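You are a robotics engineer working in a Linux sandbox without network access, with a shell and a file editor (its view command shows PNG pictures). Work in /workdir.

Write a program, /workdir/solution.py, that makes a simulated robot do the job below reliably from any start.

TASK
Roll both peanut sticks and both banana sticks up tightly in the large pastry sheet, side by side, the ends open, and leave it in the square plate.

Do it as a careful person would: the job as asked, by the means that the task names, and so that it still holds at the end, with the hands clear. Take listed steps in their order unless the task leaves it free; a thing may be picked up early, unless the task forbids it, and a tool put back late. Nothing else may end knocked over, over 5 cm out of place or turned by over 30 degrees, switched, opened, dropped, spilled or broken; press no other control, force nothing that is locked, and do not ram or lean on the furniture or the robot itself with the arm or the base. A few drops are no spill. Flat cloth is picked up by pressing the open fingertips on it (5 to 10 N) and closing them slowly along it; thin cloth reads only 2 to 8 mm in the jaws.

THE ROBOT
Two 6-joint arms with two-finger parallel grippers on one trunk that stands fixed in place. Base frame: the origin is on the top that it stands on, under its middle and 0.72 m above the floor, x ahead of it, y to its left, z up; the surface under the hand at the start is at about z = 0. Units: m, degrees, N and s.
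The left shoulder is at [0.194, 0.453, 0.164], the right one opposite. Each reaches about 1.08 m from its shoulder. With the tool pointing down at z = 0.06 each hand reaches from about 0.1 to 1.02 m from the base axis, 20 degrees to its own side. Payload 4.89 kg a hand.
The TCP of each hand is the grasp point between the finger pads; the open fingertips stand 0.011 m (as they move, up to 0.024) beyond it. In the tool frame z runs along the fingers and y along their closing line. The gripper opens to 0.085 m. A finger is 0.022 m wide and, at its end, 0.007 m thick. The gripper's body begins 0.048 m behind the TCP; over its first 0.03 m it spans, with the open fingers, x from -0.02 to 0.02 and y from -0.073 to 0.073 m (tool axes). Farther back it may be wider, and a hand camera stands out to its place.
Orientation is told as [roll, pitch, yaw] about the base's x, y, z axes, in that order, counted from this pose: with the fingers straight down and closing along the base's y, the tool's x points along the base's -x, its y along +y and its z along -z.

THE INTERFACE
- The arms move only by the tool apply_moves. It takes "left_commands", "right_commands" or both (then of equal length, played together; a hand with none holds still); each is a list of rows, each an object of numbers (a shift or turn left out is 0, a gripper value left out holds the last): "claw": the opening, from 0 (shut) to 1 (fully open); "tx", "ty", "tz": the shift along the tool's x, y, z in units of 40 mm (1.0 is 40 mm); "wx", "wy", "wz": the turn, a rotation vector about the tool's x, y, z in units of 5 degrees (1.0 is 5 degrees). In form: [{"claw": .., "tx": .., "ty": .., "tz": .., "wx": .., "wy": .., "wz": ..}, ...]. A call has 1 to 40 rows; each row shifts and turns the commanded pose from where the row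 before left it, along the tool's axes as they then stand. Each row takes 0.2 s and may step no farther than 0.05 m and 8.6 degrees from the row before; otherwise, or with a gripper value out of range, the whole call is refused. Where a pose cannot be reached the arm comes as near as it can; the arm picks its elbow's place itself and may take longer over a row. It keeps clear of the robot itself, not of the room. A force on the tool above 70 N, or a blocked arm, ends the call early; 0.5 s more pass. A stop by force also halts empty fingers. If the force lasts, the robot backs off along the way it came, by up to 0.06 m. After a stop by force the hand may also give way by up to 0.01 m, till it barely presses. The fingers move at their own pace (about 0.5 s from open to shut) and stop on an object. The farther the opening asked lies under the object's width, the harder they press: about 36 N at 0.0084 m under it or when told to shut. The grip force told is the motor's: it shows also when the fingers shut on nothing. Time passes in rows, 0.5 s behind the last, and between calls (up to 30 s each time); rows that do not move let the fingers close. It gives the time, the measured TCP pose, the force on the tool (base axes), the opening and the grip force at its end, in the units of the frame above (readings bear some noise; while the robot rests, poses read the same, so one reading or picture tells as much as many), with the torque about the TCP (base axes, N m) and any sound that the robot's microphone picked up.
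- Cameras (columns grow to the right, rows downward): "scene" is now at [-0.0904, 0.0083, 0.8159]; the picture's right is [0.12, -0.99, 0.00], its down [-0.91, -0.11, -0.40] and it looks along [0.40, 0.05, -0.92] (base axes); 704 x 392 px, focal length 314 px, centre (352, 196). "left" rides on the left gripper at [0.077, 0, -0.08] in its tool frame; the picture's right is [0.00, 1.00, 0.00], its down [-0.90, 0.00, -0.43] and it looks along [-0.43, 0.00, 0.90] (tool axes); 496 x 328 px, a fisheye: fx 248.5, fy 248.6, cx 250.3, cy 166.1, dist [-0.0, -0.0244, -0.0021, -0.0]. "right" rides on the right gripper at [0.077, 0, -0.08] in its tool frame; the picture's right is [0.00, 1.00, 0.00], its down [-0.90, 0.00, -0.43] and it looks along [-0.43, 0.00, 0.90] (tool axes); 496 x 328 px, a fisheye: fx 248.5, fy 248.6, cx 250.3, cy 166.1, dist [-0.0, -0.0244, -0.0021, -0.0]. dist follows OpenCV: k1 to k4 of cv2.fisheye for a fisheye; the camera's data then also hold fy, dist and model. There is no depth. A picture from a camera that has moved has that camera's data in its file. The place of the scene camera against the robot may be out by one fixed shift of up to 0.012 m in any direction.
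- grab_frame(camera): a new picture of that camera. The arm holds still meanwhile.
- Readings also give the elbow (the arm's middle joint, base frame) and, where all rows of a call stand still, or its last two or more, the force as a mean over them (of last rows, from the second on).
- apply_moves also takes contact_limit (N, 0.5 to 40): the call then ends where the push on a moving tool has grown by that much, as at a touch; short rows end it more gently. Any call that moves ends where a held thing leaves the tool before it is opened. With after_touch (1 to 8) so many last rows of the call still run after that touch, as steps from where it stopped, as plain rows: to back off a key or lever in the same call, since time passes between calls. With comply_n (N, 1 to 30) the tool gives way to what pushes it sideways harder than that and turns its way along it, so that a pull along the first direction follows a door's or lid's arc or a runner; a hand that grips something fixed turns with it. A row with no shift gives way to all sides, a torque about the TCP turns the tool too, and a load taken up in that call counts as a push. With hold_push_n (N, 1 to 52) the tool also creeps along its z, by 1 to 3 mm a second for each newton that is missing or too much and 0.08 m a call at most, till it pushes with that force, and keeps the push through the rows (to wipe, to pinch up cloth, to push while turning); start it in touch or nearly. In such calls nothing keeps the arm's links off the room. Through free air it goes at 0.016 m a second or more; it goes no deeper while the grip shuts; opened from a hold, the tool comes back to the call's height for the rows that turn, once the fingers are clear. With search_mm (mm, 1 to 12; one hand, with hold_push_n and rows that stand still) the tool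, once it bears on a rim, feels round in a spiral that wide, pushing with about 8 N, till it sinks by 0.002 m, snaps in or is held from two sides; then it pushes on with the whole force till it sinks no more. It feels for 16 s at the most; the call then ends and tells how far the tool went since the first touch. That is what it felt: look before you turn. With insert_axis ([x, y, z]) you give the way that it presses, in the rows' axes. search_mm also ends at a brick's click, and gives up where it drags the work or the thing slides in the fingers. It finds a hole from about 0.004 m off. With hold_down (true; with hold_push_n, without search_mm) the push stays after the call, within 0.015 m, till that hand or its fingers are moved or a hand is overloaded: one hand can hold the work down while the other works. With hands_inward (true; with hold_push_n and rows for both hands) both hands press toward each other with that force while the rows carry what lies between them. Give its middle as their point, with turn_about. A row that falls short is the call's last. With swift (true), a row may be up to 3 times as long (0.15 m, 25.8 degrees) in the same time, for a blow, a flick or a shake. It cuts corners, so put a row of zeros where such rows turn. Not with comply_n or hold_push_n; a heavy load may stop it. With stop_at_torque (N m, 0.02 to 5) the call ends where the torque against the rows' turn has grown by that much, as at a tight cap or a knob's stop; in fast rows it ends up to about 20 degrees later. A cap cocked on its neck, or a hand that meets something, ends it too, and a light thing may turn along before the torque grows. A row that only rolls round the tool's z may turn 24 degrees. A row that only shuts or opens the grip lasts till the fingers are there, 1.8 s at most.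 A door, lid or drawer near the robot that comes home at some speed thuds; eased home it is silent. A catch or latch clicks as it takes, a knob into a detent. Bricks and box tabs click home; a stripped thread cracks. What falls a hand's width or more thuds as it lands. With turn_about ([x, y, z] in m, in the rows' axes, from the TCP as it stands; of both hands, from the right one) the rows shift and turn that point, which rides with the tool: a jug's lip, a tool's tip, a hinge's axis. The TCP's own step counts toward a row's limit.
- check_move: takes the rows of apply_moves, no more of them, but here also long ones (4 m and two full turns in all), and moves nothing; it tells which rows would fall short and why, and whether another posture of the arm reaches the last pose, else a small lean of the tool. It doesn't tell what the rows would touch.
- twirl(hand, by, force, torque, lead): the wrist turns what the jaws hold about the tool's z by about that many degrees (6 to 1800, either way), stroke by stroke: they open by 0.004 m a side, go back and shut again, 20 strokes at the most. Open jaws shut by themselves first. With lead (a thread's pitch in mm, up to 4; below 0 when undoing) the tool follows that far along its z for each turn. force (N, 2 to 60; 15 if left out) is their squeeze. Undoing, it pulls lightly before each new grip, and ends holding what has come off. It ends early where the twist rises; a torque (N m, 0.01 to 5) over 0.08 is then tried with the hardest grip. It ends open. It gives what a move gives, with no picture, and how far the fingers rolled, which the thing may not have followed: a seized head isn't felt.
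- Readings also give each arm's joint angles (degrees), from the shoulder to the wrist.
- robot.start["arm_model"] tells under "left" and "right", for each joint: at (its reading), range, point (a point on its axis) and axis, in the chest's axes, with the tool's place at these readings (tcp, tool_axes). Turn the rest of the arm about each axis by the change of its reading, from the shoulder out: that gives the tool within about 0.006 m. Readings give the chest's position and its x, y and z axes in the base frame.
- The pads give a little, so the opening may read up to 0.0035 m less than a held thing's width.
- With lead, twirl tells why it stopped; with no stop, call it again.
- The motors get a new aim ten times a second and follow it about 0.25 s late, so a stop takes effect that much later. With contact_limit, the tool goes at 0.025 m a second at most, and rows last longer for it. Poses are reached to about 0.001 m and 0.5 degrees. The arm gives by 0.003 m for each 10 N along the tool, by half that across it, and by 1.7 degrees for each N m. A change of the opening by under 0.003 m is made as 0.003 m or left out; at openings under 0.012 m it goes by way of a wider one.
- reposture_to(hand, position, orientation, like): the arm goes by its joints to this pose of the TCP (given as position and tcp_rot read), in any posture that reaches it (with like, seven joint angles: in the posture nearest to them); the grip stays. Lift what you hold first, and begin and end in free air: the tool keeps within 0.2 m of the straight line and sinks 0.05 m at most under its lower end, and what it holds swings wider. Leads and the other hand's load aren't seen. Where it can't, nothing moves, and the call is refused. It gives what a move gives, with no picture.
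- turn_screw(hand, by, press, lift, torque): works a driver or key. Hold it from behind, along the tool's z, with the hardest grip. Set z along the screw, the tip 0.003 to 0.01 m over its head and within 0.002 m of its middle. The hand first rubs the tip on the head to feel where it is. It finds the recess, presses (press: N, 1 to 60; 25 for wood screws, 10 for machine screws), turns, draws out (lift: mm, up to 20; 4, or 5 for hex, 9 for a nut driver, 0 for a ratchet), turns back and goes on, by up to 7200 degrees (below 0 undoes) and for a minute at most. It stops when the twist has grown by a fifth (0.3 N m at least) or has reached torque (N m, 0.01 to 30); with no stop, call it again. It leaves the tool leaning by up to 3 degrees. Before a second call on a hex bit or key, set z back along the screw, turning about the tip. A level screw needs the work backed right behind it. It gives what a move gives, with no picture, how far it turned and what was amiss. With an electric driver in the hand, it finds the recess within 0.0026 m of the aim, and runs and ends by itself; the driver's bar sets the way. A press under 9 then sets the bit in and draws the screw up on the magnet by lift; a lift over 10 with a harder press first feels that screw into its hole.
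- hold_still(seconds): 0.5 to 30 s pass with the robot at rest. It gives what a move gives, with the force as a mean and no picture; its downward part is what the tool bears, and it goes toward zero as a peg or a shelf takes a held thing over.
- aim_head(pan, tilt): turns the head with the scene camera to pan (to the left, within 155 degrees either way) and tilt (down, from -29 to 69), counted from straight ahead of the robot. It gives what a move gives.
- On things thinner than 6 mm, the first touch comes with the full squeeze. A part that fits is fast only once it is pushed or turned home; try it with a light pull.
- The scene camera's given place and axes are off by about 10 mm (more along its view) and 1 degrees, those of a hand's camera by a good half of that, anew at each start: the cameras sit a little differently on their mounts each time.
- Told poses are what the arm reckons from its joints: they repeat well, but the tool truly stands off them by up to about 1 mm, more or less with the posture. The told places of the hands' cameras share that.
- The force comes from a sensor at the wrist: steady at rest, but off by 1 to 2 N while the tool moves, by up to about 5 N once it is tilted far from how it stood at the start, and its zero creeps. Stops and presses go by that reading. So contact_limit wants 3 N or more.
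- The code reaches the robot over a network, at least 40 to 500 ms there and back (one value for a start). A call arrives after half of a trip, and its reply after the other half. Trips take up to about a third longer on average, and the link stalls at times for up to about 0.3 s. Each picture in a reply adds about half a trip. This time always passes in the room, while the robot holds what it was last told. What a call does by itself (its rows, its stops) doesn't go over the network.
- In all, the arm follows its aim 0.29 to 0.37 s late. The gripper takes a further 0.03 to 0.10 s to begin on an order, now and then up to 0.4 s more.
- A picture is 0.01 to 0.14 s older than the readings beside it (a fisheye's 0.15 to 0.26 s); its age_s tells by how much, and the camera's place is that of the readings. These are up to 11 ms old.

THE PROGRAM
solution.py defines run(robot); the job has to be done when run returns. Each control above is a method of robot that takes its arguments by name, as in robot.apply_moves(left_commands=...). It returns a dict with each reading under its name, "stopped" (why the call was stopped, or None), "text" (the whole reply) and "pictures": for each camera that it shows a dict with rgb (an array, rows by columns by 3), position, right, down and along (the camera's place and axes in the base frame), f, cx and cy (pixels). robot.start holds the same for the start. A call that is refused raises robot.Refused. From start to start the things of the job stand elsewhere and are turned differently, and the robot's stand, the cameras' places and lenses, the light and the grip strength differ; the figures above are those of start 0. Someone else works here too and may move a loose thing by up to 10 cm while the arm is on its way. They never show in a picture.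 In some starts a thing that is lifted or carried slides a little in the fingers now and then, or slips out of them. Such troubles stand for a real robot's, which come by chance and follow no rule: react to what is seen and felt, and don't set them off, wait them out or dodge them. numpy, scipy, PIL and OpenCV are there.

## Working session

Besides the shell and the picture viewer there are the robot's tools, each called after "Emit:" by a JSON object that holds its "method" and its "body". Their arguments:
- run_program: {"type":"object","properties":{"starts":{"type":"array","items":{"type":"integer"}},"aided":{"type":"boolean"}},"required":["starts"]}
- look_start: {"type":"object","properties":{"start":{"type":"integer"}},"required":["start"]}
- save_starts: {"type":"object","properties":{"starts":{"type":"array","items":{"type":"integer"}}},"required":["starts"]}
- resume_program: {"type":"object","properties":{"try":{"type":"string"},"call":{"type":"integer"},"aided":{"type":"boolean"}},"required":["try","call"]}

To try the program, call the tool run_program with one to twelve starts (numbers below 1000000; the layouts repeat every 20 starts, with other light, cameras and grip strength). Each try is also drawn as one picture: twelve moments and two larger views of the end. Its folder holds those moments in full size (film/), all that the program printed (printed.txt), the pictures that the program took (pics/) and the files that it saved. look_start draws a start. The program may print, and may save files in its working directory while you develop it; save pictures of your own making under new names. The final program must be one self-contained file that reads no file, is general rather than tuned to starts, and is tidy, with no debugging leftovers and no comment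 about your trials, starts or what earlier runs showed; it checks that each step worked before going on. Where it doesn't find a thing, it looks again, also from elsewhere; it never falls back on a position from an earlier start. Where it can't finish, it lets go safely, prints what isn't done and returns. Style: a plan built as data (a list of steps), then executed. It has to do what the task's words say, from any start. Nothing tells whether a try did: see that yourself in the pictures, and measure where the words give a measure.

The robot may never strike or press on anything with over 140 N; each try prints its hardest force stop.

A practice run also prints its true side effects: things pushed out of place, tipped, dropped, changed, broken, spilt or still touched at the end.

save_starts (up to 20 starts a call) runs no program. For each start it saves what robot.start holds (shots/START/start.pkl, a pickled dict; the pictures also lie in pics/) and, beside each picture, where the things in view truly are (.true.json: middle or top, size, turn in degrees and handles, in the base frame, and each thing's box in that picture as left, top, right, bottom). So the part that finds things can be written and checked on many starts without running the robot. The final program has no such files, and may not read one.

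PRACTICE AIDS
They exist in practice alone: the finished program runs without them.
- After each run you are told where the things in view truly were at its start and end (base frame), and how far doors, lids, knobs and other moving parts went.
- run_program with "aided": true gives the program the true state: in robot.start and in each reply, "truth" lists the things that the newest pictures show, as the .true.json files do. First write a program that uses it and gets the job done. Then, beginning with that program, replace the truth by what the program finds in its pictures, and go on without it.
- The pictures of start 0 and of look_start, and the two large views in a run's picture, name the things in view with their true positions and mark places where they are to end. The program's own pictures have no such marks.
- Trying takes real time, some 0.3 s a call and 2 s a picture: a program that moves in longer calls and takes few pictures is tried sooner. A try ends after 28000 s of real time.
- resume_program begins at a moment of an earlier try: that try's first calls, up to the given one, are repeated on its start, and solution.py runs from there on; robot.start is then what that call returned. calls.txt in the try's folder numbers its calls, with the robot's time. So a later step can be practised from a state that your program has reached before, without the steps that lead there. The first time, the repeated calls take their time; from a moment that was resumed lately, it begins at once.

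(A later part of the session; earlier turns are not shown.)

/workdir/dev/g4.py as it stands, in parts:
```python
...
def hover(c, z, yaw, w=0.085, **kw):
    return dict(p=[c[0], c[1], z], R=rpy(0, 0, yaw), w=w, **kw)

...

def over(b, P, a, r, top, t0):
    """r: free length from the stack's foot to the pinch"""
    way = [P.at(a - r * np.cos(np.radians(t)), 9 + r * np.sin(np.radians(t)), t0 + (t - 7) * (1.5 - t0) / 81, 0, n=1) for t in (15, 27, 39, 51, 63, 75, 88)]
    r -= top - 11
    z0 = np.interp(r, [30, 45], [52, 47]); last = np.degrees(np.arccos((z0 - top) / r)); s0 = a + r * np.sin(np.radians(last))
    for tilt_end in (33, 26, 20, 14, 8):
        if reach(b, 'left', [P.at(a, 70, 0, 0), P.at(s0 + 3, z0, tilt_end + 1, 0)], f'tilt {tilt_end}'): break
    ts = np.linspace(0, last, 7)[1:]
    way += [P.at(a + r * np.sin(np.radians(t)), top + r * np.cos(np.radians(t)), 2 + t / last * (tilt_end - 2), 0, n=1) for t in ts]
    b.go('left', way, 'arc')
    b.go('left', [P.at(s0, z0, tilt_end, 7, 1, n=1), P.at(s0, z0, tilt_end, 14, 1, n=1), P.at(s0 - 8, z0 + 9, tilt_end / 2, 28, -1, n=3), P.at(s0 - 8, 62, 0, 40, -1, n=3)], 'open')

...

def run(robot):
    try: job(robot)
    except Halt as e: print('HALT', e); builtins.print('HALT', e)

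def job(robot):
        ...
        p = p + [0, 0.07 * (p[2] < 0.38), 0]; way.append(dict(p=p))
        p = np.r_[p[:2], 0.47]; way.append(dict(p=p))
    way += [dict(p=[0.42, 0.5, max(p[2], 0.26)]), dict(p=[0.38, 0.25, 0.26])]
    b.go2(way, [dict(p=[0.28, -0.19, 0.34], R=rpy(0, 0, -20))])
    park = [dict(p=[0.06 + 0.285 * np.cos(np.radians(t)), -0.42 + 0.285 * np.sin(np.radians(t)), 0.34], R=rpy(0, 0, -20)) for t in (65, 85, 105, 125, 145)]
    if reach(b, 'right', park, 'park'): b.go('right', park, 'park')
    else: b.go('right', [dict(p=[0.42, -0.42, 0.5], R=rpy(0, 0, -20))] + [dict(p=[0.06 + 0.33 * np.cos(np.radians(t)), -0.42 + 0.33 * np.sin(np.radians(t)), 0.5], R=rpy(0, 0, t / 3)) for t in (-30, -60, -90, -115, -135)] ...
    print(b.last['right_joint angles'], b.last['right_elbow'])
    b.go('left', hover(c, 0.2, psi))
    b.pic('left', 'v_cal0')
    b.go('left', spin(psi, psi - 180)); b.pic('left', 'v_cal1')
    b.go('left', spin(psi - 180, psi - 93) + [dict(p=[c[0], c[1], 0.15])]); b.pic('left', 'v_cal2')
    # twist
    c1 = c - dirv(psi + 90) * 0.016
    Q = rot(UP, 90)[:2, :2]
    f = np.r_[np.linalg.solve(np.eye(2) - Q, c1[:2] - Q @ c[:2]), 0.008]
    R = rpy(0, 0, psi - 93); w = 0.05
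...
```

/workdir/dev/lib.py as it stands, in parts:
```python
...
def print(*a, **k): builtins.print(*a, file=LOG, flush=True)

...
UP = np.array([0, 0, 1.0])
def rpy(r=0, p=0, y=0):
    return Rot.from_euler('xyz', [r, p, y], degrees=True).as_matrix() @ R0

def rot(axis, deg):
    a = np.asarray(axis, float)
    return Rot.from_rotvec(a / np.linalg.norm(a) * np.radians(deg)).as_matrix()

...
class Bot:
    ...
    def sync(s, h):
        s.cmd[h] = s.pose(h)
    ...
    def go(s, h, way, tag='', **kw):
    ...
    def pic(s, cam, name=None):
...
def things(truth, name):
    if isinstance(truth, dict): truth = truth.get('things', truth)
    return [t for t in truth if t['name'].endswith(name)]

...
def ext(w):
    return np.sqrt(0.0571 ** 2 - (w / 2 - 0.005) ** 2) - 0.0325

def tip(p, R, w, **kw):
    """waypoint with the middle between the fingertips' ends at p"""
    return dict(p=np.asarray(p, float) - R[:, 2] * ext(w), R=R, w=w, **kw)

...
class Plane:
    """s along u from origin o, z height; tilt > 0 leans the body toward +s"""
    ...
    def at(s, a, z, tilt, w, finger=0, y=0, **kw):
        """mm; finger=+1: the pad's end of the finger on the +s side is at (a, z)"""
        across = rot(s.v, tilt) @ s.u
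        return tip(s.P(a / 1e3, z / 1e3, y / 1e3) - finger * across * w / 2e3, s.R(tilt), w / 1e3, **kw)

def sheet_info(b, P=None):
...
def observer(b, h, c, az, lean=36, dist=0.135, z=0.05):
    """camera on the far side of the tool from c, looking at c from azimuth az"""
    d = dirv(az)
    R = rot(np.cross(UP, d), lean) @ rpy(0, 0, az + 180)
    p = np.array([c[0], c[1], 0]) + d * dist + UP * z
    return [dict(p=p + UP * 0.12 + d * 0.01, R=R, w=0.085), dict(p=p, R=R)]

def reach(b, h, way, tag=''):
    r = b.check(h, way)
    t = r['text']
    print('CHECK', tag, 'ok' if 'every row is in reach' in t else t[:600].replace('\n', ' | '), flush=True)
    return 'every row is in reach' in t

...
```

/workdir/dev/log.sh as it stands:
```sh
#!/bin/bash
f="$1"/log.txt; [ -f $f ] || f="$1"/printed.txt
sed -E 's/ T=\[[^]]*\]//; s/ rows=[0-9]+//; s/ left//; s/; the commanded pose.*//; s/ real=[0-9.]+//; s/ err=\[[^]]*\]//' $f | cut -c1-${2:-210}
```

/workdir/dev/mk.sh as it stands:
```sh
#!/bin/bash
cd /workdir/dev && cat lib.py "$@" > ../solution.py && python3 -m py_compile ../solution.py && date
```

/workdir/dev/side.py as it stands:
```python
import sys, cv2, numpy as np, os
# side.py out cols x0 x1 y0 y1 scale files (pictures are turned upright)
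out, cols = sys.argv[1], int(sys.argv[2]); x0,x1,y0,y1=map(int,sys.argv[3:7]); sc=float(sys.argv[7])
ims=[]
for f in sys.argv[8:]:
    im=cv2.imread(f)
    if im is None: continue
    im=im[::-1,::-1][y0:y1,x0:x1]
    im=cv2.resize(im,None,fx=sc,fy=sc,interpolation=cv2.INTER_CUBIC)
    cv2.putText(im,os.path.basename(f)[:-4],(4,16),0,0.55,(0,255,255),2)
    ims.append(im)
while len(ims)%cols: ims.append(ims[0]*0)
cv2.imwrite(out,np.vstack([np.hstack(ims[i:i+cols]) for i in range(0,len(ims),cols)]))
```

```bash
cd /workdir && for s in 14 17; do python3 - runs/028_start$s/log.txt <<'E'
import sys,re
t0=0
for l in open(sys.argv[1]):
    m=re.match(r'\[(\d+)\] (.*?) ?left rows=(\d+) t=([\d.]+) real=([\d.]+) p=\[(.*?)\]',l)
    if m:
        n=int(m[3]); z=float(m[6].split()[2])
        print(f"{m[2][:6]}:n{n},z{z*1000:.0f},{float(m[5]):.0f}s,x{float(m[5])/(n*0.2+0.5):.1f}",end=' | ')
print('\n')
E
done; cat runs/028_start7/calls.txt | cut -c1-250 | tail -5; cat runs/028_start7/printed.txt | tail
```

```text
:n11,z260,3s,x1.1 | :n9,z200,3s,x1.2 | :n8,z200,2s,x1.1 | :n6,z150,2s,x1.2 | down:n6,z30,6s,x3.8 | press:n2,z30,12s,x12.8 | twist:n12,z30,34s,x11.6 | up:n5,z168,7s,x4.8 | over:n8,z85,2s,x1.1 | gather:n14,z32,6s,x1.9 | carry:n11,z72,6s,x2.1 | place:n12,z88,10s,x3.5 | :n3,z131,2s,x1.5 | over:n6,z84,2s,x1.1 | gather:n14,z32,6s,x1.7 | carry:n9,z89,5s,x2.3 | place:n12,z103,6s,x1.9 | :n3,z130,2s,x1.5 | square:n10,z34,17s,x6.9 | leave:n6,z83,7s,x4.4 | down:n7,z35,6s,x2.9 | press:n2,z34,4s,x4.4 | push:n5,z34,18s,x11.7 | rise:n2,z37,15s,x16.4 | shut:n5,z36,24s,x16.1 | arc:n13,z71,46s,x14.9 | open:n8,z84,26s,x12.5 | :n2,z140,2s,x2.0 | to edg:n7,z35,5s,x2.7 | scoop:n14,z36,30s,x9.1 | arc:n13,z72,6s,x1.9 | open:n8,z84,10s,x4.7 | :n2,z140,1s,x1.1 | grip:n11,z35,31s,x11.5 | regrip:n5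,z35,23s,x15.2 | regrip:n5,z35,21s,x14.0 | carry:n15,z93,34s,x9.7 | down:n5,z32,14s,x9.3 | releas:n7,z120,12s,x6.4 | observ:n3,z90,1s,x1.2 | 

:n10,z260,3s,x1.2 | :n8,z200,3s,x1.4 | :n8,z200,3s,x1.2 | :n6,z150,2s,x1.3 | down:n6,z30,7s,x4.2 | press:n2,z30,12s,x13.0 | twist:n12,z30,40s,x14.0 | up:n5,z168,7s,x4.7 | over:n8,z83,2s,x1.1 | gather:n14,z32,5s,x1.5 | carry:n11,z72,6s,x2.4 | place:n12,z87,9s,x3.1 | :n3,z130,2s,x1.5 | over:n6,z84,2s,x1.2 | gather:n14,z32,6s,x1.7 | carry:n9,z89,6s,x2.5 | place:n12,z104,6s,x2.0 | :n3,z130,2s,x1.5 | square:n10,z35,14s,x5.5 | leave:n6,z83,7s,x4.0 | down:n6,z34,5s,x3.0 | press:n2,z32,5s,x5.7 | push:n6,z32,21s,x12.3 | rise:n2,z35,16s,x18.0 | shut:n8,z37,34s,x16.0 | arc:n13,z72,48s,x15.5 | open:n8,z86,25s,x11.9 | :n2,z139,2s,x2.1 | to edg:n7,z35,4s,x2.3 | scoop:n14,z35,29s,x8.9 | arc:n13,z71,7s,x2.3 | open:n8,z86,6s,x2.9 | :n2,z140,2s,x1.8 | grip:n11,z37,81s,x30.0 | regrip:n5,z38,102s,x68.3 | regrip:n5,z39,104s,x69.7 | regrip:n5,z39,61s,x40.6 | carry:n15,z93,19s,x5.4 | down:n11,z32,14s,x5.1 | releas:n7,z119,3s,x1.7 | observ:n3,z90,2s,x1.5 | 

9 18.5 s apply_moves
10 18.9 s grab_frame
11 21.2 s apply_moves
12 22.6 s apply_moves
13 23.8 s apply_moves
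HALT twist
```

```bash
cd /workdir && python3 - <<'E'
s=open('dev/g4.py').read()
head=s[:s.index('def over(')]
start=s[s.index('def run('):s.index("    b.go('left', hover(c, 0.2, psi))")]
body='''    f = np.r_[c[:2], 0.008]; R = rpy(0, 0, psi - 93); w = 0.05
    b.go('left', [hover(c, 0.2, psi), dict(R=R, deg=23)])
    for h in (0.005, 0.005, 0.005, 0.008, 0.008, 0.008, 0.012, 0.012):
        b.go('left', [tip(f + UP * 0.02, R, w), tip(f + UP * h, R, w, step=0.01), dict(n=2)], f'down{h}')
        b.go('left', [dict(n=5)], 'press', hold_push_n=6)
    z = b.cmd['left'][0][2]
    p = b.cmd['left'][0].copy()
    for h in (0.004, 0.002, 0.001):
        p[2] = z + h
        b.go('left', [dict(p=p + UP * 0.006, n=1), dict(p=p.copy(), n=2), dict(n=3)], f'hover{h}')
        b.go('left', [dict(n=3)], 'still')
        for d, n in ((0.001, 3), (-0.002, 3), (0.003, 3), (-0.006, 3), (0.012, 3), (-0.008, 10)):
            p = p + np.array([0, d, 0])
            b.go('left', [dict(p=p.copy(), n=n)], f'side{d}/{n}')
            b.go('left', [dict(n=1)], 'still')
    b.go('left', hover(c, 0.2, psi - 93))
'''
open('dev/e23.py','w').write(head+start+body)
E
dev/mk.sh e23.py
```

```text
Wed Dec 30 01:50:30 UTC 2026
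```

Emit:
{"method": "run_program", "body": {"starts": [0,7], "aided": true}}

```text
start 0: the program ran to its end; ended at 97 s after 64 calls; force stops 0; side effects: none; picture: runs/029_start0/film.png
truly, at the start (base frame, m): plate top [0.43, -0.151, 0.004], turned 90.0 degrees; large pastry sheet middle [0.181, 0.062, 0.008], its own corners [[0.075, 0.112, 0.008], [0.091, -0.012, 0.008], [0.287, 0.012, 0.008], [0.272, 0.136, 0.008]], 100% lying open; peanut stick middle [0.193, 0.344, 0.012], turned 0.0 degrees; peanut stick middle [0.193, 0.303, 0.012], turned 0.0 degrees; banana stick middle [0.193, 0.262, 0.012], turned 0.0 degrees; banana stick middle [0.193, 0.221, 0.012], turned 0.0 degrees; wide bowl middle [0.412, 0.073, 0.041], turned 90.0 degrees; pastry wrapper middle [0.433, 0.06, 0.011], its own corners [[0.46, 0.041, 0.022], [0.446, 0.085, 0.009], [0.405, 0.077, 0.008], [0.416, 0.039, 0.01]], 100% lying open; pastry wrapper middle [0.448, 0.088, 0.01], its own corners [[0.467, 0.068, 0.02], [0.458, 0.111, 0.027], [0.431, 0.107, 0.004], [0.431, 0.062, 0.004]], 93% lying open; pastry wrapper middle [0.43, 0.066, 0.009], its own corners [[0.464, 0.048, 0.023], [0.443, 0.091, 0.008], [0.398, 0.084, 0.006], [0.412, 0.042, 0.008]], 100% lying open; pastry wrapper middle [0.434, 0.073, 0.008], its own corners [[0.467, 0.057, 0.022], [0.449, 0.096, 0.011], [0.402, 0.088, 0.006], [0.414, 0.049, 0.008]], 100% lying open; pastry wrapper middle [0.419, 0.066, 0.01], its own corners [[0.455, 0.062, 0.014], [0.427, 0.097, 0.006], [0.385, 0.071, 0.006], [0.407, 0.034, 0.01]], 100% lying open; pastry wrapper middle [0.425, 0.049, 0.008], its own corners [[0.449, 0.033, 0.019], [0.451, 0.071, 0.006], [0.395, 0.065, 0.005], [0.404, 0.028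, 0.01]], 100% lying open; pastry wrapper middle [0.416, 0.053, 0.009], its own corners [[0.444, 0.036, 0.015], [0.437, 0.075, 0.008], [0.389, 0.069, 0.005], [0.393, 0.031, 0.01]], 100% lying open; pastry wrapper middle [0.412, 0.064, 0.01], its own corners [[0.441, 0.054, 0.012], [0.425, 0.09, 0.008], [0.386, 0.077, 0.006], [0.403, 0.034, 0.01]], 100% lying open; pastry wrapper middle [0.431, 0.077, 0.007], its own corners [[0.466, 0.066, 0.02], [0.445, 0.106, 0.012], [0.395, 0.085, 0.005], [0.413, 0.05, 0.008]], 100% lying open
truly, at the end (base frame, m): plate top [0.43, -0.151, 0.004], turned 90.0 degrees; large pastry sheet middle [0.182, 0.062, 0.009], its own corners [[0.079, 0.113, 0.008], [0.093, -0.012, 0.008], [0.286, 0.012, 0.008], [0.27, 0.136, 0.008]], 100% lying open; peanut stick middle [0.193, 0.344, 0.012], turned 0.0 degrees; peanut stick middle [0.193, 0.303, 0.012], turned 0.0 degrees; banana stick middle [0.193, 0.262, 0.012], turned 0.0 degrees; banana stick middle [0.193, 0.221, 0.012], turned 0.0 degrees; rolling board middle [0.181, 0.062, 0.004], turned -83.0 degrees; wide bowl middle [0.412, 0.073, 0.041], turned 90.0 degrees; filling tray middle [0.193, 0.282, 0.006], turned -90.0 degrees; ribbed bowl middle [0.42, 0.229, 0.041], turned 90.0 degrees; square plate middle [0.43, -0.151, 0.018], turned 90.0 degrees; peanut roll middle [0.464, -0.115, 0.009], turned 123.0 degrees; peanut roll middle [0.471, -0.104, 0.009], turned 123.0 degrees; peanut roll middle [0.48, -0.097, 0.009], turned 123.0 degrees; peanut roll middle [0.488, -0.091, 0.011], turned 126.0 degrees

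start 7: the program ran to its end; ended at 113 s after 64 calls; force stops 0; side effects: none; picture: runs/029_start7/film.png
truly, at the start (base frame, m): plate top [0.43, -0.151, 0.004], turned 90.0 degrees; large pastry sheet middle [0.184, 0.05, 0.008], its own corners [[0.091, 0.122, 0.008], [0.079, -0.003, 0.008], [0.276, -0.022, 0.008], [0.288, 0.102, 0.008]], 100% lying open; peanut stick middle [0.183, 0.342, 0.012], turned 1.0 degrees; peanut stick middle [0.184, 0.301, 0.012], turned 1.0 degrees; banana stick middle [0.185, 0.26, 0.012], turned 1.0 degrees; banana stick middle [0.186, 0.219, 0.012], turned 1.0 degrees; wide bowl middle [0.412, 0.073, 0.041], turned 90.0 degrees; pastry wrapper middle [0.433, 0.06, 0.011], its own corners [[0.46, 0.041, 0.022], [0.446, 0.085, 0.009], [0.405, 0.077, 0.008], [0.416, 0.039, 0.01]], 100% lying open; pastry wrapper middle [0.43, 0.066, 0.009], its own corners [[0.464, 0.048, 0.023], [0.443, 0.091, 0.008], [0.398, 0.084, 0.006], [0.412, 0.042, 0.008]], 100% lying open; pastry wrapper middle [0.448, 0.088, 0.01], its own corners [[0.467, 0.068, 0.02], [0.458, 0.111, 0.027], [0.431, 0.107, 0.004], [0.431, 0.062, 0.004]], 93% lying open; pastry wrapper middle [0.425, 0.049, 0.008], its own corners [[0.449, 0.033, 0.019], [0.451, 0.071, 0.006], [0.395, 0.065, 0.005], [0.404, 0.028, 0.01]], 100% lying open; pastry wrapper middle [0.434, 0.073, 0.008], its own corners [[0.467, 0.057, 0.022], [0.449, 0.096, 0.011], [0.402, 0.088, 0.006], [0.414, 0.049, 0.008]], 100% lying open; pastry wrapper middle [0.419, 0.066, 0.01], its own corners [[0.455, 0.062, 0.014], [0.427, 0.097, 0.006], [0.385, 0.071, 0.006], [0.407, 0.034, 0.01]], 100% lying open; pastry wrapper middle [0.416, 0.053, 0.009], its own corners [[0.444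, 0.036, 0.015], [0.437, 0.075, 0.008], [0.389, 0.069, 0.005], [0.393, 0.031, 0.01]], 100% lying open; pastry wrapper middle [0.412, 0.064, 0.01], its own corners [[0.441, 0.054, 0.012], [0.425, 0.09, 0.008], [0.386, 0.077, 0.006], [0.403, 0.034, 0.01]], 100% lying open; pastry wrapper middle [0.431, 0.077, 0.007], its own corners [[0.466, 0.066, 0.02], [0.445, 0.106, 0.012], [0.395, 0.085, 0.005], [0.413, 0.05, 0.008]], 100% lying open
truly, at the end (base frame, m): plate top [0.43, -0.151, 0.004], turned 90.0 degrees; large pastry sheet middle [0.184, 0.05, 0.009], its own corners [[0.093, 0.122, 0.008], [0.08, -0.003, 0.008], [0.274, -0.021, 0.008], [0.285, 0.103, 0.008]], 100% lying open; peanut stick middle [0.183, 0.342, 0.012], turned 1.0 degrees; peanut stick middle [0.184, 0.301, 0.012], turned 1.0 degrees; banana stick middle [0.185, 0.26, 0.012], turned 1.0 degrees; banana stick middle [0.186, 0.219, 0.012], turned 1.0 degrees; rolling board middle [0.184, 0.05, 0.004], turned -96.0 degrees; wide bowl middle [0.412, 0.073, 0.041], turned 90.0 degrees; pastry wrapper middle [0.414, 0.044, 0.006], its own corners [[0.435, 0.035, 0.007], [0.416, 0.072, 0.004], [0.392, 0.052, 0.004], [0.411, 0.019, 0.019]], 100% lying open; filling tray middle [0.184, 0.28, 0.006], turned -89.0 degrees; pastry wrapper middle [0.425, 0.049, 0.008], its own corners [[0.449, 0.033, 0.019], [0.451, 0.071, 0.006], [0.395, 0.065, 0.005], [0.404, 0.028, 0.01]], 100% lying open; pastry wrapper middle [0.433, 0.06, 0.011], its own corners [[0.46, 0.041, 0.022], [0.446, 0.085, 0.009], [0.405, 0.077, 0.008], [0.416, 0.039, 0.01]], 100% lying open; ribbed bowl middle [0.42, 0.229, 0.041], turned 90.0 degrees; square plate middle [0.43, -0.151, 0.018], turned 90.0 degrees; peanut roll middle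 [0.464, -0.115, 0.009], turned 123.0 degrees; peanut roll middle [0.471, -0.104, 0.009], turned 123.0 degrees
```

```bash
cd /workdir && cat > dev/tm.py <<'E'
import sys,re
for d in sys.argv[1:]:
  for l in open(d+'/log.txt'):
    m=re.match(r'\[(\d+)\] (.*?) ?left rows=(\d+) t=([\d.]+) real=([\d.]+) p=\[(.*?)\].* F=\[(.*?)\]',l)
    if m:
        n=int(m[3]); z=float(m[6].split()[2])
        print(f"{m[2]}:z{z*1000:.1f},F{m[7].split()[2]},x{float(m[5])/(n*0.2+0.5):.1f}",end=' | ')
  print('\n')
E
python3 dev/tm.py runs/029_start0 runs/029_start7
```

```text
:z260.1,F-0.6,x1.1 | :z199.2,F0.0,x1.1 | down0.005:z34.4,F0.2,x1.8 | press:z29.8,F8.6,x5.7 | down0.005:z31.2,F0.2,x6.1 | press:z30.1,F11.7,x8.2 | down0.005:z32.4,F0.1,x5.3 | press:z30.3,F6.3,x8.0 | down0.008:z35.4,F0.1,x3.4 | press:z30.4,F9.0,x10.5 | down0.008:z33.2,F-0.1,x5.5 | press:z30.6,F6.7,x9.0 | down0.008:z34.8,F-0.3,x5.8 | press:z30.5,F3.5,x10.8 | down0.012:z37.8,F0.0,x5.0 | press:z30.8,F1.2,x7.3 | down0.012:z39.2,F0.1,x3.8 | press:z30.3,F1.4,x4.0 | hover0.004:z33.1,F-0.5,x4.1 | still:z33.1,F-0.8,x1.2 | side0.001/3:z34.4,F-0.6,x1.9 | still:z34.4,F-0.5,x1.6 | side-0.002/3:z34.4,F-0.3,x1.5 | still:z34.3,F-0.4,x1.1 | side0.003/3:z34.2,F-0.3,x2.5 | still:z34.2,F-0.3,x1.3 | side-0.006/3:z34.3,F-0.4,x3.4 | still:z34.3,F-0.2,x1.3 | side0.012/3:z34.1,F-0.5,x3.0 | still:z34.0,F-0.4,x1.4 | side-0.008/10:z34.4,F-0.4,x2.5 | still:z34.4,F-0.4,x1.6 | hover0.002:z32.4,F-0.3,x2.1 | still:z32.4,F-0.1,x1.1 | side0.001/3:z32.3,F-0.1,x1.9 | still:z32.3,F0.2,x1.7 | side-0.002/3:z32.6,F-0.1,x2.2 | still:z32.6,F0.1,x1.3 | side0.003/3:z32.4,F-0.2,x2.3 | still:z32.4,F-0.1,x1.4 | side-0.006/3:z32.3,F0.3,x3.2 | still:z32.4,F-0.3,x1.4 | side0.012/3:z32.4,F-0.2,x3.5 | still:z32.3,F-0.2,x1.3 | side-0.008/10:z32.8,F-0.4,x2.9 | still:z32.7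,F-0.2,x1.7 | hover0.001:z31.8,F-0.4,x2.8 | still:z31.8,F-0.2,x1.2 | side0.001/3:z31.9,F-0.6,x1.6 | still:z31.9,F-0.7,x1.3 | side-0.002/3:z31.0,F-0.1,x2.5 | still:z31.0,F-0.2,x4.3 | side0.003/3:z31.0,F-0.3,x3.8 | still:z31.0,F-0.3,x1.6 | side-0.006/3:z32.0,F-0.3,x2.9 | still:z32.0,F-0.4,x1.1 | side0.012/3:z31.7,F-0.2,x3.3 | still:z31.6,F-0.4,x1.0 | side-0.008/10:z31.2,F-0.5,x1.6 | still:z31.2,F-0.6,x1.3 | :z200.7,F-0.4,x1.4 | 

:z260.6,F0.6,x1.1 | :z200.3,F-0.1,x1.1 | down0.005:z34.6,F0.7,x1.8 | press:z29.1,F8.9,x8.7 | down0.005:z35.8,F0.3,x8.3 | press:z29.7,F1.3,x5.4 | down0.005:z33.5,F0.8,x6.9 | press:z29.7,F1.6,x4.4 | down0.008:z36.5,F0.6,x6.3 | press:z29.4,F6.9,x6.8 | down0.008:z35.3,F0.8,x7.0 | press:z29.3,F4.3,x6.2 | down0.008:z36.0,F0.7,x7.7 | press:z29.6,F0.7,x5.5 | down0.012:z41.0,F0.3,x7.0 | press:z32.4,F0.5,x2.6 | down0.012:z40.8,F0.7,x2.2 | press:z32.2,F0.9,x2.7 | hover0.004:z36.7,F0.9,x2.1 | still:z36.7,F0.7,x1.6 | side0.001/3:z36.5,F0.6,x1.9 | still:z36.4,F0.6,x1.7 | side-0.002/3:z36.1,F0.5,x1.4 | still:z36.2,F0.7,x2.1 | side0.003/3:z36.3,F0.4,x2.3 | still:z36.3,F0.4,x1.6 | side-0.006/3:z36.1,F0.0,x3.0 | still:z36.1,F0.1,x1.7 | side0.012/3:z36.1,F0.6,x3.5 | still:z36.1,F0.3,x1.7 | side-0.008/10:z36.0,F0.4,x2.0 | still:z36.1,F0.1,x1.9 | hover0.002:z34.6,F0.6,x2.4 | still:z34.6,F0.6,x1.4 | side0.001/3:z34.3,F0.9,x2.0 | still:z34.2,F0.9,x1.6 | side-0.002/3:z34.2,F0.6,x2.0 | still:z34.2,F0.8,x1.7 | side0.003/3:z34.4,F0.6,x2.0 | still:z34.3,F0.6,x1.4 | side-0.006/3:z34.3,F0.2,x3.0 | still:z34.3,F0.2,x1.6 | side0.012/3:z34.0,F0.3,x3.6 | still:z33.9,F0.0,x1.4 | side-0.008/10:z34.6,F0.1,x2.3 | still:z34.6,F0.2,x1.9 | hover0.001:z33.6,F0.6,x2.4 | still:z33.6,F0.3,x1.5 | side0.001/3:z33.6,F0.7,x2.2 | still:z33.6,F0.7,x1.7 | side-0.002/3:z32.7,F0.9,x2.4 | still:z32.7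,F0.7,x1.7 | side0.003/3:z33.7,F0.2,x2.6 | still:z33.7,F0.5,x1.6 | side-0.006/3:z33.6,F0.3,x2.9 | still:z33.6,F0.2,x1.6 | side0.012/3:z32.4,F0.6,x3.6 | still:z32.4,F0.4,x1.4 | side-0.008/10:z33.4,F0.4,x1.6 | still:z33.4,F0.5,x1.6 | :z200.8,F-0.2,x1.3 | 
```

```bash
cd /workdir && cat > dev/e24.py <<'E'
def run(robot):
    b = Bot(robot)
    def frame():
        b.pic('left')
        C = np.array(things(b.seen, 'sheet')[0]['own_corners']); o = np.argsort(C[:, 1])
        eA = C[o[:2]].mean(0); eB = C[o[2:]].mean(0); u = eA - eB
        return Plane(eB, np.degrees(np.arctan2(u[1], u[0])), cam=90)
    def look(n):
        b.pic('left', 'l' + n); sheet_info(b, P); b.pic('right', 's' + n)
    P = frame()
    t0, w = -4, 40
    b.go('left', [P.at(-4, 60, t0, w, -1)], 'over')
    way = observer(b, 'right', P.P(0.012, 0), 215, dist=0.15)
    if reach(b, 'right', way[1:]): b.go('right', way[1:], 'observer')
    b.go('left', [P.at(-4, 14, t0, w, -1), P.at(-4, 8.5, t0, w, -1, step=0.003)], 'down')
    b.go('left', [dict(n=3)], 'press', hold_push_n=3)
    p, R = b.cmd['left']
    q = p + R[:, 2] * ext(w / 1e3) - rot(P.v, t0) @ P.u * w / 2e3
    s, z = (q - P.o) @ P.u * 1e3, q[2] * 1e3
    print('pad at', s, z)
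    b.go('left', [dict(p=p + P.u * (3.5 - s) / 1e3, n=2)], 'push', hold_push_n=3)
    look('0')
    for i, (ds, dz) in enumerate([(5.5, 3), (8, 6), (11, 9), (15, 8), (18, 6)]):
        b.go('left', [P.at(ds, z + dz, t0, w, -1, n=1)], 'rise')
        look(str(i + 1))
    b.go('left', [P.at(19, z + 6, t0, x, -1, n=1) for x in (32, 24, 17, 11, 5, 0, 0)], 'shut')
    look('6')
E
dev/mk.sh e24.py
```

```text
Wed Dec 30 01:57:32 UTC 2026
```

Emit:
{"method": "resume_program", "body": {"try": "024_start6", "call": 35, "aided": true}}

```text
start 6: the program ran to its end; ended at 71 s after 27 calls; force stops 0; side effects: none; picture: runs/030_start6/film.png
truly, at the start (base frame, m): plate top [0.48, -0.201, 0.004], turned 90.0 degrees; large pastry sheet middle [0.244, 0.005, 0.008], its own corners [[0.154, 0.081, 0.008], [0.137, -0.043, 0.008], [0.333, -0.071, 0.008], [0.35, 0.053, 0.008]], 100% lying open; peanut stick middle [0.243, 0.294, 0.012], turned 0.0 degrees; peanut stick middle [0.243, 0.253, 0.012], turned 0.0 degrees; banana stick middle [0.243, 0.212, 0.012], turned 0.0 degrees; banana stick middle [0.243, 0.171, 0.012], turned 0.0 degrees; wide bowl middle [0.462, 0.023, 0.041], turned 90.0 degrees; pastry wrapper middle [0.462, 0.014, 0.01], its own corners [[0.491, 0.004, 0.012], [0.475, 0.04, 0.008], [0.436, 0.027, 0.006], [0.453, -0.016, 0.01]], 100% lying open; pastry wrapper middle [0.483, 0.01, 0.011], its own corners [[0.51, -0.009, 0.022], [0.496, 0.035, 0.009], [0.455, 0.027, 0.008], [0.466, -0.011, 0.01]], 100% lying open; pastry wrapper middle [0.469, 0.016, 0.01], its own corners [[0.505, 0.012, 0.014], [0.477, 0.047, 0.006], [0.435, 0.021, 0.006], [0.457, -0.016, 0.01]], 100% lying open; pastry wrapper middle [0.498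, 0.038, 0.01], its own corners [[0.517, 0.018, 0.02], [0.508, 0.061, 0.027], [0.481, 0.057, 0.004], [0.481, 0.012, 0.004]], 93% lying open; pastry wrapper middle [0.48, 0.016, 0.009], its own corners [[0.514, -0.002, 0.023], [0.493, 0.041, 0.008], [0.448, 0.034, 0.006], [0.462, -0.008, 0.008]], 100% lying open; pastry wrapper middle [0.462, 0.018, 0.009], its own corners [[0.487, 0.001, 0.011], [0.484, 0.044, 0.006], [0.439, 0.032, 0.006], [0.437, -0.007, 0.006]], 100% lying open; pastry wrapper middle [0.484, 0.023, 0.008], its own corners [[0.517, 0.007, 0.022], [0.499, 0.046, 0.011], [0.452, 0.038, 0.006], [0.464, -0.001, 0.008]], 100% lying open; pastry wrapper middle [0.466, 0.003, 0.009], its own corners [[0.494, -0.014, 0.015], [0.487, 0.025, 0.008], [0.439, 0.019, 0.005], [0.443, -0.019, 0.01]], 100% lying open; pastry wrapper middle [0.481, 0.027, 0.007], its own corners [[0.516, 0.016, 0.02], [0.495, 0.056, 0.012], [0.445, 0.035, 0.005], [0.463, 0.0, 0.008]], 100% lying open
truly, at the end (base frame, m): plate top [0.48, -0.201, 0.004], turned 90.0 degrees; large pastry sheet middle [0.242, -0.013, 0.008], its own corners [[0.167, -0.102, 0.005], [0.291, -0.119, 0.006], [0.317, 0.077, 0.008], [0.194, 0.094, 0.008]], 100% lying open; peanut stick middle [0.242, -0.015, 0.017], turned -8.0 degrees; peanut stick middle [0.238, -0.031, 0.017], turned -8.0 degrees; banana stick middle [0.242, -0.015, 0.033], turned -8.0 degrees; banana stick middle [0.238, -0.031, 0.033], turned -8.0 degrees; rolling board middle [0.244, 0.005, 0.004], turned -98.0 degrees; filling tray middle [0.243, 0.232, 0.006], turned -90.0 degrees; wide bowl middle [0.462, 0.023, 0.041], turned 90.0 degrees; pastry wrapper middle [0.462, 0.014, 0.01], its own corners [[0.491, 0.004, 0.012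], [0.475, 0.04, 0.008], [0.436, 0.027, 0.006], [0.453, -0.016, 0.01]], 100% lying open; pastry wrapper middle [0.469, 0.016, 0.01], its own corners [[0.505, 0.012, 0.014], [0.477, 0.047, 0.006], [0.435, 0.021, 0.006], [0.457, -0.016, 0.01]], 100% lying open; pastry wrapper middle [0.466, 0.003, 0.009], its own corners [[0.494, -0.014, 0.015], [0.487, 0.025, 0.008], [0.439, 0.019, 0.005], [0.443, -0.019, 0.01]], 100% lying open; pastry wrapper middle [0.484, 0.023, 0.008], its own corners [[0.517, 0.007, 0.022], [0.499, 0.046, 0.011], [0.452, 0.038, 0.006], [0.464, -0.001, 0.008]], 100% lying open; pastry wrapper middle [0.483, 0.01, 0.011], its own corners [[0.51, -0.009, 0.022], [0.496, 0.035, 0.009], [0.455, 0.027, 0.008], [0.466, -0.011, 0.01]], 100% lying open; ribbed bowl middle [0.47, 0.179, 0.041], turned 90.0 degrees; peanut roll middle [0.521, -0.154, 0.009], turned 123.0 degrees
```

```bash
cd /workdir; R=$(ls -d runs/030*); dev/log.sh $R 130 | grep -v "('p'"; cd $R; python3 ../../dev/side.py /tmp/a.png 4 150 350 90 260 1.8 l?.png; python3 ../../dev/side.py /tmp/b.png 4 150 350 90 260 1.8 s?.png; python3 -c "
import cv2,numpy as np
cv2.imwrite('/tmp/a.png',np.vstack([cv2.imread('/tmp/a.png'),cv2.imread('/tmp/b.png')]))"
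```

```text
[2] over t=57.7 p=[0.2525 0.0713 0.0837] rot=[-4.6, 0.0, -7.5] F=[1.4, 0.0, -0.4] w=0.0396 gf=0.1 
CHECK  ok
[4] observer right t=58.8 p=[ 0.1308 -0.0119  0.0495] rot=[-0.5, -35.9, 35.3] F=[-1.0, -1.5, -2.0] w=0.0852 gf=0.1 
[5] down t=60.3 p=[0.2529 0.0709 0.0324] rot=[-4.3, 0.0, -7.6] F=[1.0, 0.3, 0.7] w=0.0392 gf=0.0 
[6] press t=61.6 p=[0.2529 0.0707 0.0323] rot=[-4.2, 0.0, -7.6] F=[0.3, 0.4, 3.0] w=0.0396 gf=0.6 
pad at -3.348867530907911 8.370993632529117
[7] push t=62.7 p=[0.2523 0.0648 0.0323] rot=[-4.1, 0.0, -7.5] F=[-0.5, 3.2, 2.6] w=0.04 gf=2.1 
    sheet [[197, -63, 5], [198, 63, 6], [0, 63, 8], [0, -63, 8]] top 0.009 open 1.0
[10] rise t=63.8 p=[0.2514 0.0615 0.0342] rot=[-4.1, 0.0, -7.5] F=[0.5, 0.2, 0.3] w=0.0396 gf=0.0 
    sheet [[197, -63, 5], [198, 63, 6], [0, 63, 8], [0, -62, 8]] top 0.01 open 1.0
[13] rise t=64.9 p=[0.2514 0.0594 0.0383] rot=[-4.1, 0.0, -7.5] F=[0.8, 0.0, -0.7] w=0.0396 gf=0.0 
    sheet [[197, -63, 5], [198, 63, 6], [0, 63, 8], [0, -62, 8]] top 0.01 open 1.0
[16] rise t=66.0 p=[0.2515 0.0555 0.0415] rot=[-4.1, 0.0, -7.5] F=[0.4, 0.7, -0.6] w=0.0396 gf=0.3 
    sheet [[197, -63, 5], [198, 63, 6], [0, 63, 8], [0, -62, 8]] top 0.01 open 1.0
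[19] rise t=67.1 p=[0.2499 0.0527 0.0403] rot=[-4.1, 0.0, -7.5] F=[0.6, 0.2, -0.9] w=0.0392 gf=0.0 
    sheet [[197, -63, 5], [198, 63, 6], [0, 63, 8], [0, -62, 8]] top 0.01 open 1.0
[22] rise t=68.2 p=[0.2502 0.0495 0.0383] rot=[-4.1, 0.0, -7.5] F=[0.4, 0.1, -0.3] w=0.0396 gf=0.1 
    sheet [[197, -63, 5], [198, 63, 6], [0, 63, 8], [0, -62, 8]] top 0.01 open 1.0
[25] shut t=70.5 p=[0.2524 0.0687 0.0392] rot=[-4.1, 0.0, -7.5] F=[0.5, 0.2, -0.3] w=0.0 gf=19.4 
    sheet [[197, -63, 5], [198, 63, 6], [0, 63, 8], [0, -62, 8]] top 0.01 open 1.0
```

View /tmp/a.png

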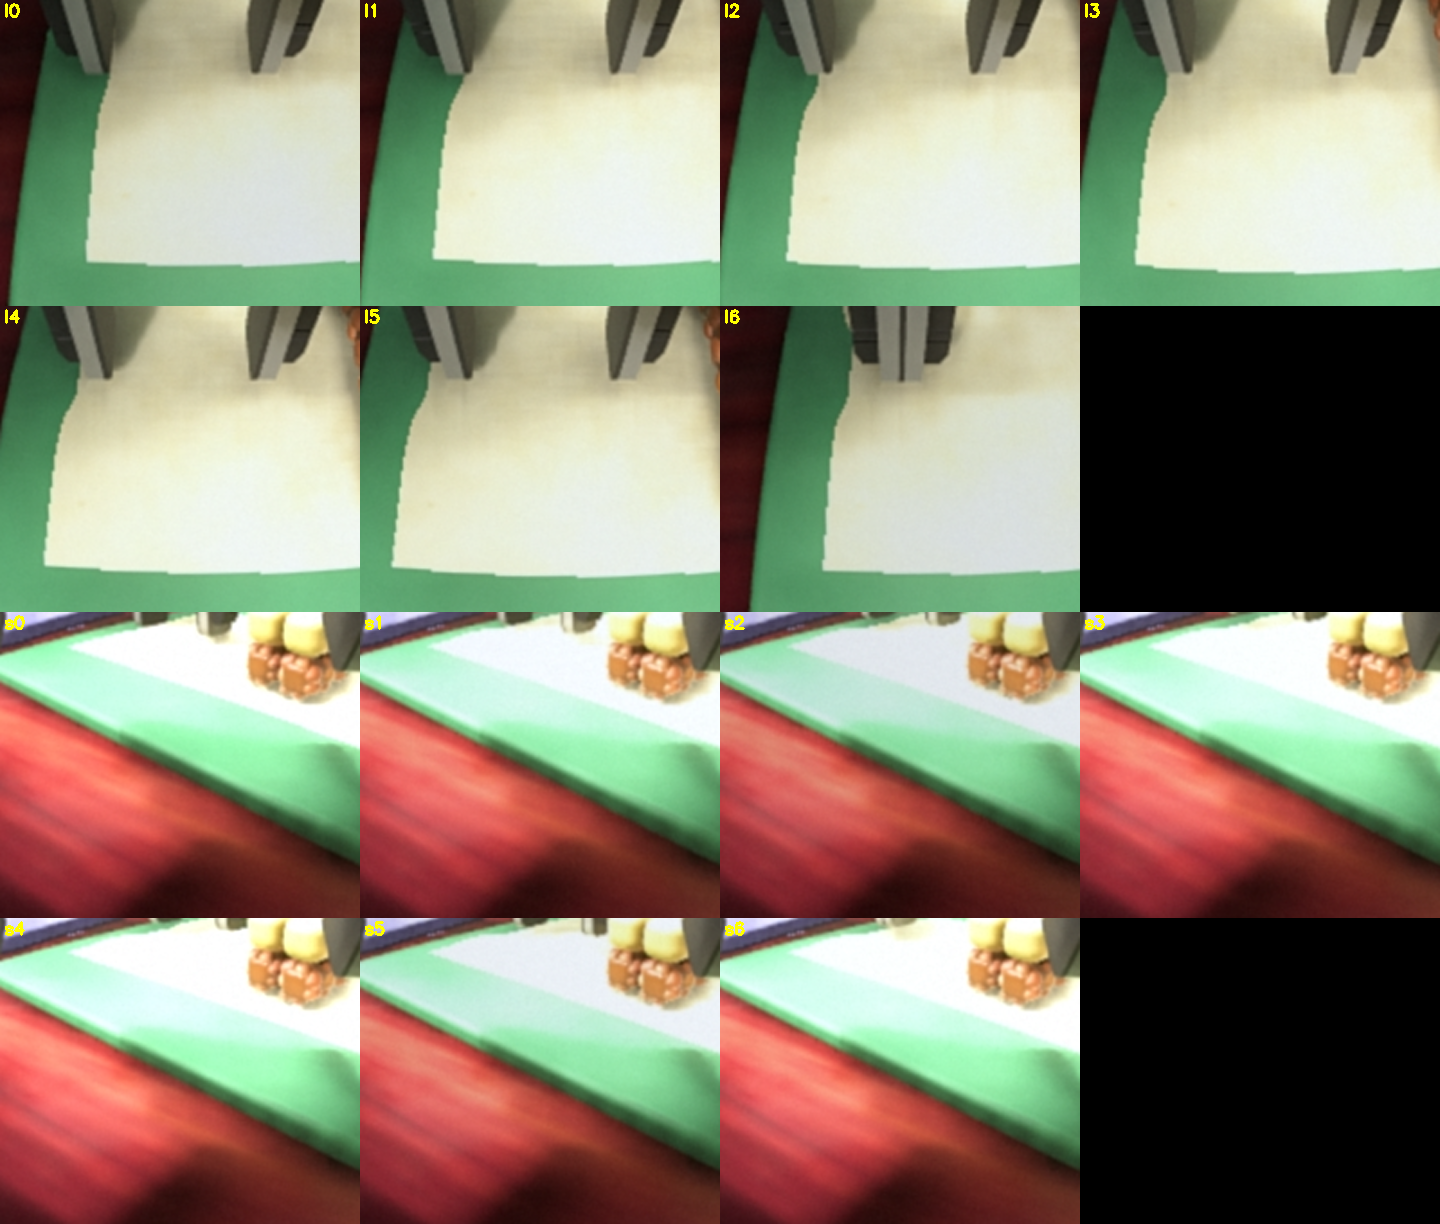

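```bash
cd /workdir && cat > dev/e25.py <<'E'
def run(robot):
    b = Bot(robot)
    def frame():
        b.pic('left')
        C = np.array(things(b.seen, 'sheet')[0]['own_corners']); o = np.argsort(C[:, 1])
        eA = C[o[:2]].mean(0); eB = C[o[2:]].mean(0); u = eA - eB
        return Plane(eB, np.degrees(np.arctan2(u[1], u[0])), cam=90)
    k = [0]
    def look():
        b.pic('left', f'l{k[0]}'); sheet_info(b, P); b.pic('right', f's{k[0]}'); k[0] += 1
    P = frame()
    t0, w, d, sp = -4, 40, 10, 20
    a = 93
    b.go('left', [P.at(-4, 60, t0, w, -1)], 'over')
    way = observer(b, 'right', P.P(0.05, 0), 205, dist=0.135)
    if reach(b, 'right', way[1:]): b.go('right', way[1:], 'observer')
    b.go('left', [P.at(-4, 14, t0, w, -1), P.at(-4, 8.5, t0, w, -1, step=0.003)], 'down')
    b.go('left', [dict(n=3)], 'press', hold_push_n=3)
    p, R = b.cmd['left']
    q = p + R[:, 2] * ext(w / 1e3) - rot(P.v, t0) @ P.u * w / 2e3
    s, z = (q - P.o) @ P.u * 1e3, q[2] * 1e3
    print('pad at', s, z)
    b.go('left', [dict(p=p + P.u * (d + 1 - s) / 1e3, n=4)], 'push', hold_push_n=3)
    look()
    b.sync('left')
    b.go('left', [P.at(d + 2, z + 1.5, -3, 30, -1, n=1), P.at(d + 4, z + 1.5, -2, 20, -1, n=1), P.at(d + 5, z + 1.5, -1, 12, -1, n=1)], 'half')
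    look()
    b.go('left', [P.at(sp - x / 2, z + 1.5, 0, x, -1, n=1) for x in (7, 3, 0, 0)], 'shut')
    look()
    r = a - sp - 1
    b.go('left', [P.at(a - r * np.cos(np.radians(t)), 10 + r * np.sin(np.radians(t)), 0, 0, n=1) for t in (8, 18, 30)], 'arc')
    look()
    b.go('left', [P.at(a - r * np.cos(np.radians(t)), 10 + r * np.sin(np.radians(t)), 0, 0, n=1) for t in (42, 54, 66, 78, 88)], 'arc')
    look()
    r -= 31; z0 = 50; last = np.degrees(np.arccos((z0 - 41) / r)); s0 = a + r * np.sin(np.radians(last))
    b.go('left', [P.at(a + r * np.sin(np.radians(t)), 41 + r * np.cos(np.radians(t)), t / last * 33, 0, n=1) for t in np.linspace(0, last, 7)[1:]], 'arc')
    look()
    b.go('left', [P.at(s0, z0, 33, 7, 1, n=1), P.at(s0, z0, 33, 14, 1, n=1), P.at(s0 - 8, z0 + 9, 16, 28, -1, n=3), P.at(s0 - 8, 62, 0, 40, -1, n=3)], 'open')
    look()
    b.go('left', [P.at(a + 16, 110, 0, 85)], 'up')
    look()
E
cat > dev/two.sh <<'E'
#!/bin/bash
# two.sh: log and both cameras of the newest run
R=$(ls -d /workdir/runs/* | tail -1); /workdir/dev/log.sh $R 130 | sed -E "s/, -?[0-9.]+, [0-9]+\)/)/g; s/ t=[0-9.]+ p=.*F=/ F=/"; cd $R
python3 ../../dev/side.py /tmp/a.png 4 130 370 80 270 1.5 $(ls l*.png | sort -V); python3 ../../dev/side.py /tmp/b.png 4 130 370 ${1:-10} $((${1:-10}+170)) 1.5 $(ls s*.png | sort -V); python3 -c "
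import cv2,numpy as np
cv2.imwrite('/tmp/a.png',np.vstack([cv2.imread('/tmp/a.png'),cv2.imread('/tmp/b.png')]))"
E
chmod +x dev/two.sh; dev/mk.sh e25.py
```

```text
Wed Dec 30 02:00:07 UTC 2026
```

Emit:
{"method": "resume_program", "body": {"try": "024_start6", "call": 35, "aided": true}}

```text
start 6: the program ran to its end; ended at 77 s after 30 calls; force stops 0; side effects: none; picture: runs/031_start6/film.png
truly, at the start (base frame, m): plate top [0.48, -0.201, 0.004], turned 90.0 degrees; large pastry sheet middle [0.244, 0.005, 0.008], its own corners [[0.154, 0.081, 0.008], [0.137, -0.043, 0.008], [0.333, -0.071, 0.008], [0.35, 0.053, 0.008]], 100% lying open; peanut stick middle [0.243, 0.294, 0.012], turned 0.0 degrees; peanut stick middle [0.243, 0.253, 0.012], turned 0.0 degrees; banana stick middle [0.243, 0.212, 0.012], turned 0.0 degrees; banana stick middle [0.243, 0.171, 0.012], turned 0.0 degrees; wide bowl middle [0.462, 0.023, 0.041], turned 90.0 degrees; pastry wrapper middle [0.462, 0.014, 0.01], its own corners [[0.491, 0.004, 0.012], [0.475, 0.04, 0.008], [0.436, 0.027, 0.006], [0.453, -0.016, 0.01]], 100% lying open; pastry wrapper middle [0.483, 0.01, 0.011], its own corners [[0.51, -0.009, 0.022], [0.496, 0.035, 0.009], [0.455, 0.027, 0.008], [0.466, -0.011, 0.01]], 100% lying open; pastry wrapper middle [0.469, 0.016, 0.01], its own corners [[0.505, 0.012, 0.014], [0.477, 0.047, 0.006], [0.435, 0.021, 0.006], [0.457, -0.016, 0.01]], 100% lying open; pastry wrapper middle [0.498, 0.038, 0.01], its own corners [[0.517, 0.018, 0.02], [0.508, 0.061, 0.027], [0.481, 0.057, 0.004], [0.481, 0.012, 0.004]], 93% lying open; pastry wrapper middle [0.48, 0.016, 0.009], its own corners [[0.514, -0.002, 0.023], [0.493, 0.041, 0.008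], [0.448, 0.034, 0.006], [0.462, -0.008, 0.008]], 100% lying open; pastry wrapper middle [0.462, 0.018, 0.009], its own corners [[0.487, 0.001, 0.011], [0.484, 0.044, 0.006], [0.439, 0.032, 0.006], [0.437, -0.007, 0.006]], 100% lying open; pastry wrapper middle [0.484, 0.023, 0.008], its own corners [[0.517, 0.007, 0.022], [0.499, 0.046, 0.011], [0.452, 0.038, 0.006], [0.464, -0.001, 0.008]], 100% lying open; pastry wrapper middle [0.466, 0.003, 0.009], its own corners [[0.494, -0.014, 0.015], [0.487, 0.025, 0.008], [0.439, 0.019, 0.005], [0.443, -0.019, 0.01]], 100% lying open; pastry wrapper middle [0.481, 0.027, 0.007], its own corners [[0.516, 0.016, 0.02], [0.495, 0.056, 0.012], [0.445, 0.035, 0.005], [0.463, 0.0, 0.008]], 100% lying open
truly, at the end (base frame, m): plate top [0.48, -0.201, 0.004], turned 90.0 degrees; large pastry sheet middle [0.238, -0.042, 0.021], its own corners [[0.167, -0.099, 0.007], [0.291, -0.115, 0.007], [0.292, -0.072, 0.035], [0.18, -0.059, 0.032]], 56% lying open; peanut stick middle [0.242, -0.014, 0.017], turned -7.0 degrees; peanut stick middle [0.238, -0.03, 0.017], turned -7.0 degrees; banana stick middle [0.242, -0.014, 0.033], turned -7.0 degrees; banana stick middle [0.238, -0.03, 0.033], turned -7.0 degrees; rolling board middle [0.244, 0.005, 0.004], turned -98.0 degrees; wide bowl middle [0.462, 0.023, 0.041], turned 90.0 degrees; pastry wrapper middle [0.484, 0.023, 0.008], its own corners [[0.517, 0.007, 0.022], [0.499, 0.046, 0.011], [0.452, 0.038, 0.006], [0.464, -0.001, 0.008]], 100% lying open; filling tray middle [0.243, 0.232, 0.006], turned -90.0 degrees; pastry wrapper middle [0.498, 0.038, 0.01], its own corners [[0.517, 0.018, 0.02], [0.508, 0.061, 0.027], [0.481, 0.057, 0.004], [0.481, 0.012, 0.004]], 93%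 lying open; square plate middle [0.48, -0.201, 0.018], turned 90.0 degrees; ribbed bowl middle [0.47, 0.179, 0.041], turned 90.0 degrees; peanut roll middle [0.514, -0.165, 0.009], turned 123.0 degrees; peanut roll middle [0.521, -0.154, 0.009], turned 123.0 degrees; peanut roll middle [0.619, 0.031, 0.009], turned 106.0 degrees
```

```bash
cd /workdir; dev/two.sh
```

```text
[2] over F=[1.4, 0.1, -0.6] w=0.0396 gf=0.1 
CHECK  ok
[4] observer right F=[-0.7, -1.7, -1.8] w=0.0852 gf=0.1 
[5] down F=[0.0, 0.7, 1.1] w=0.0396 gf=0.2 
[6] press F=[-0.2, 0.7, 2.5] w=0.0396 gf=0.1 
pad at -3.573312148672411 8.368139811286387
[7] push F=[-0.2, 0.6, 1.3] w=0.0396 gf=0.1 
    sheet [[197, -63, 5], [198, 63, 6], [0, 60, 8], [0, -60, 8]] top 0.018 open 1.0
     [('p', 101, 0, 17), ('p', 118, -2, 17), ('b', 101, 0, 33), ('b', 118, -2, 33)]
[10] half F=[0.8, 0.0, -0.4] w=0.012 gf=0.2 
    sheet [[197, -63, 5], [198, 63, 6], [1, 59, 8], [0, -58, 8]] top 0.017 open 0.99
     [('p', 101, 0, 17), ('p', 118, -2, 17), ('b', 101, 0, 33), ('b', 118, -2, 33)]
[13] shut F=[0.4, -0.4, -0.4] w=0.002 gf=13.9 
    sheet [[195, -62, 7], [194, 63, 7], [-3, 56, 8], [-2, -55, 8]] top 0.019 open 0.96
     [('p', 98, 0, 17), ('p', 115, -2, 17), ('b', 98, 0, 33), ('b', 115, -2, 33)]
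[16] arc F=[0.4, 0.0, -0.6] w=0.002 gf=14.8 
    sheet [[194, -63, 7], [194, 62, 7], [8, 56, 39], [3, -46, 34]] top 0.055 open 0.91
     [('p', 98, 0, 17), ('p', 115, -2, 17), ('b', 98, 0, 34), ('b', 115, -2, 33)]
[19] arc F=[0.3, 0.6, -0.7] w=0.002 gf=14.2 
    sheet [[194, -63, 7], [194, 63, 7], [64, 52, 74], [50, -34, 80]] top 0.09 open 0.64
     [('p', 100, 0, 17), ('p', 117, -2, 17), ('b', 101, -1, 33), ('b', 118, -2, 33)]
[22] arc F=[-0.3, 0.1, 0.7] w=0.002 gf=13.7 
    sheet [[194, -63, 7], [194, 63, 7], [112, 56, 57], [112, -53, 64]] top 0.064 open 0.54
     [('p', 100, 0, 17), ('p', 117, -2, 17), ('b', 101, -1, 33), ('b', 118, -2, 33)]
[25] open F=[0.8, -0.2, -0.6] w=0.0404 gf=0.0 
    sheet [[194, -63, 7], [194, 62, 7], [151, 57, 35], [153, -55, 32]] top 0.044 open 0.56
     [('p', 100, 0, 17), ('p', 117, -2, 17), ('b', 100, 0, 33), ('b', 117, -2, 33)]
[28] up F=[0.4, 0.1, 0.0] w=0.0852 gf=0.0 
    sheet [[194, -63, 7], [194, 62, 7], [151, 57, 35], [153, -55, 32]] top 0.044 open 0.56
     [('p', 100, 0, 17), ('p', 117, -2, 17), ('b', 100, 0, 33), ('b', 117, -2, 33)]
```

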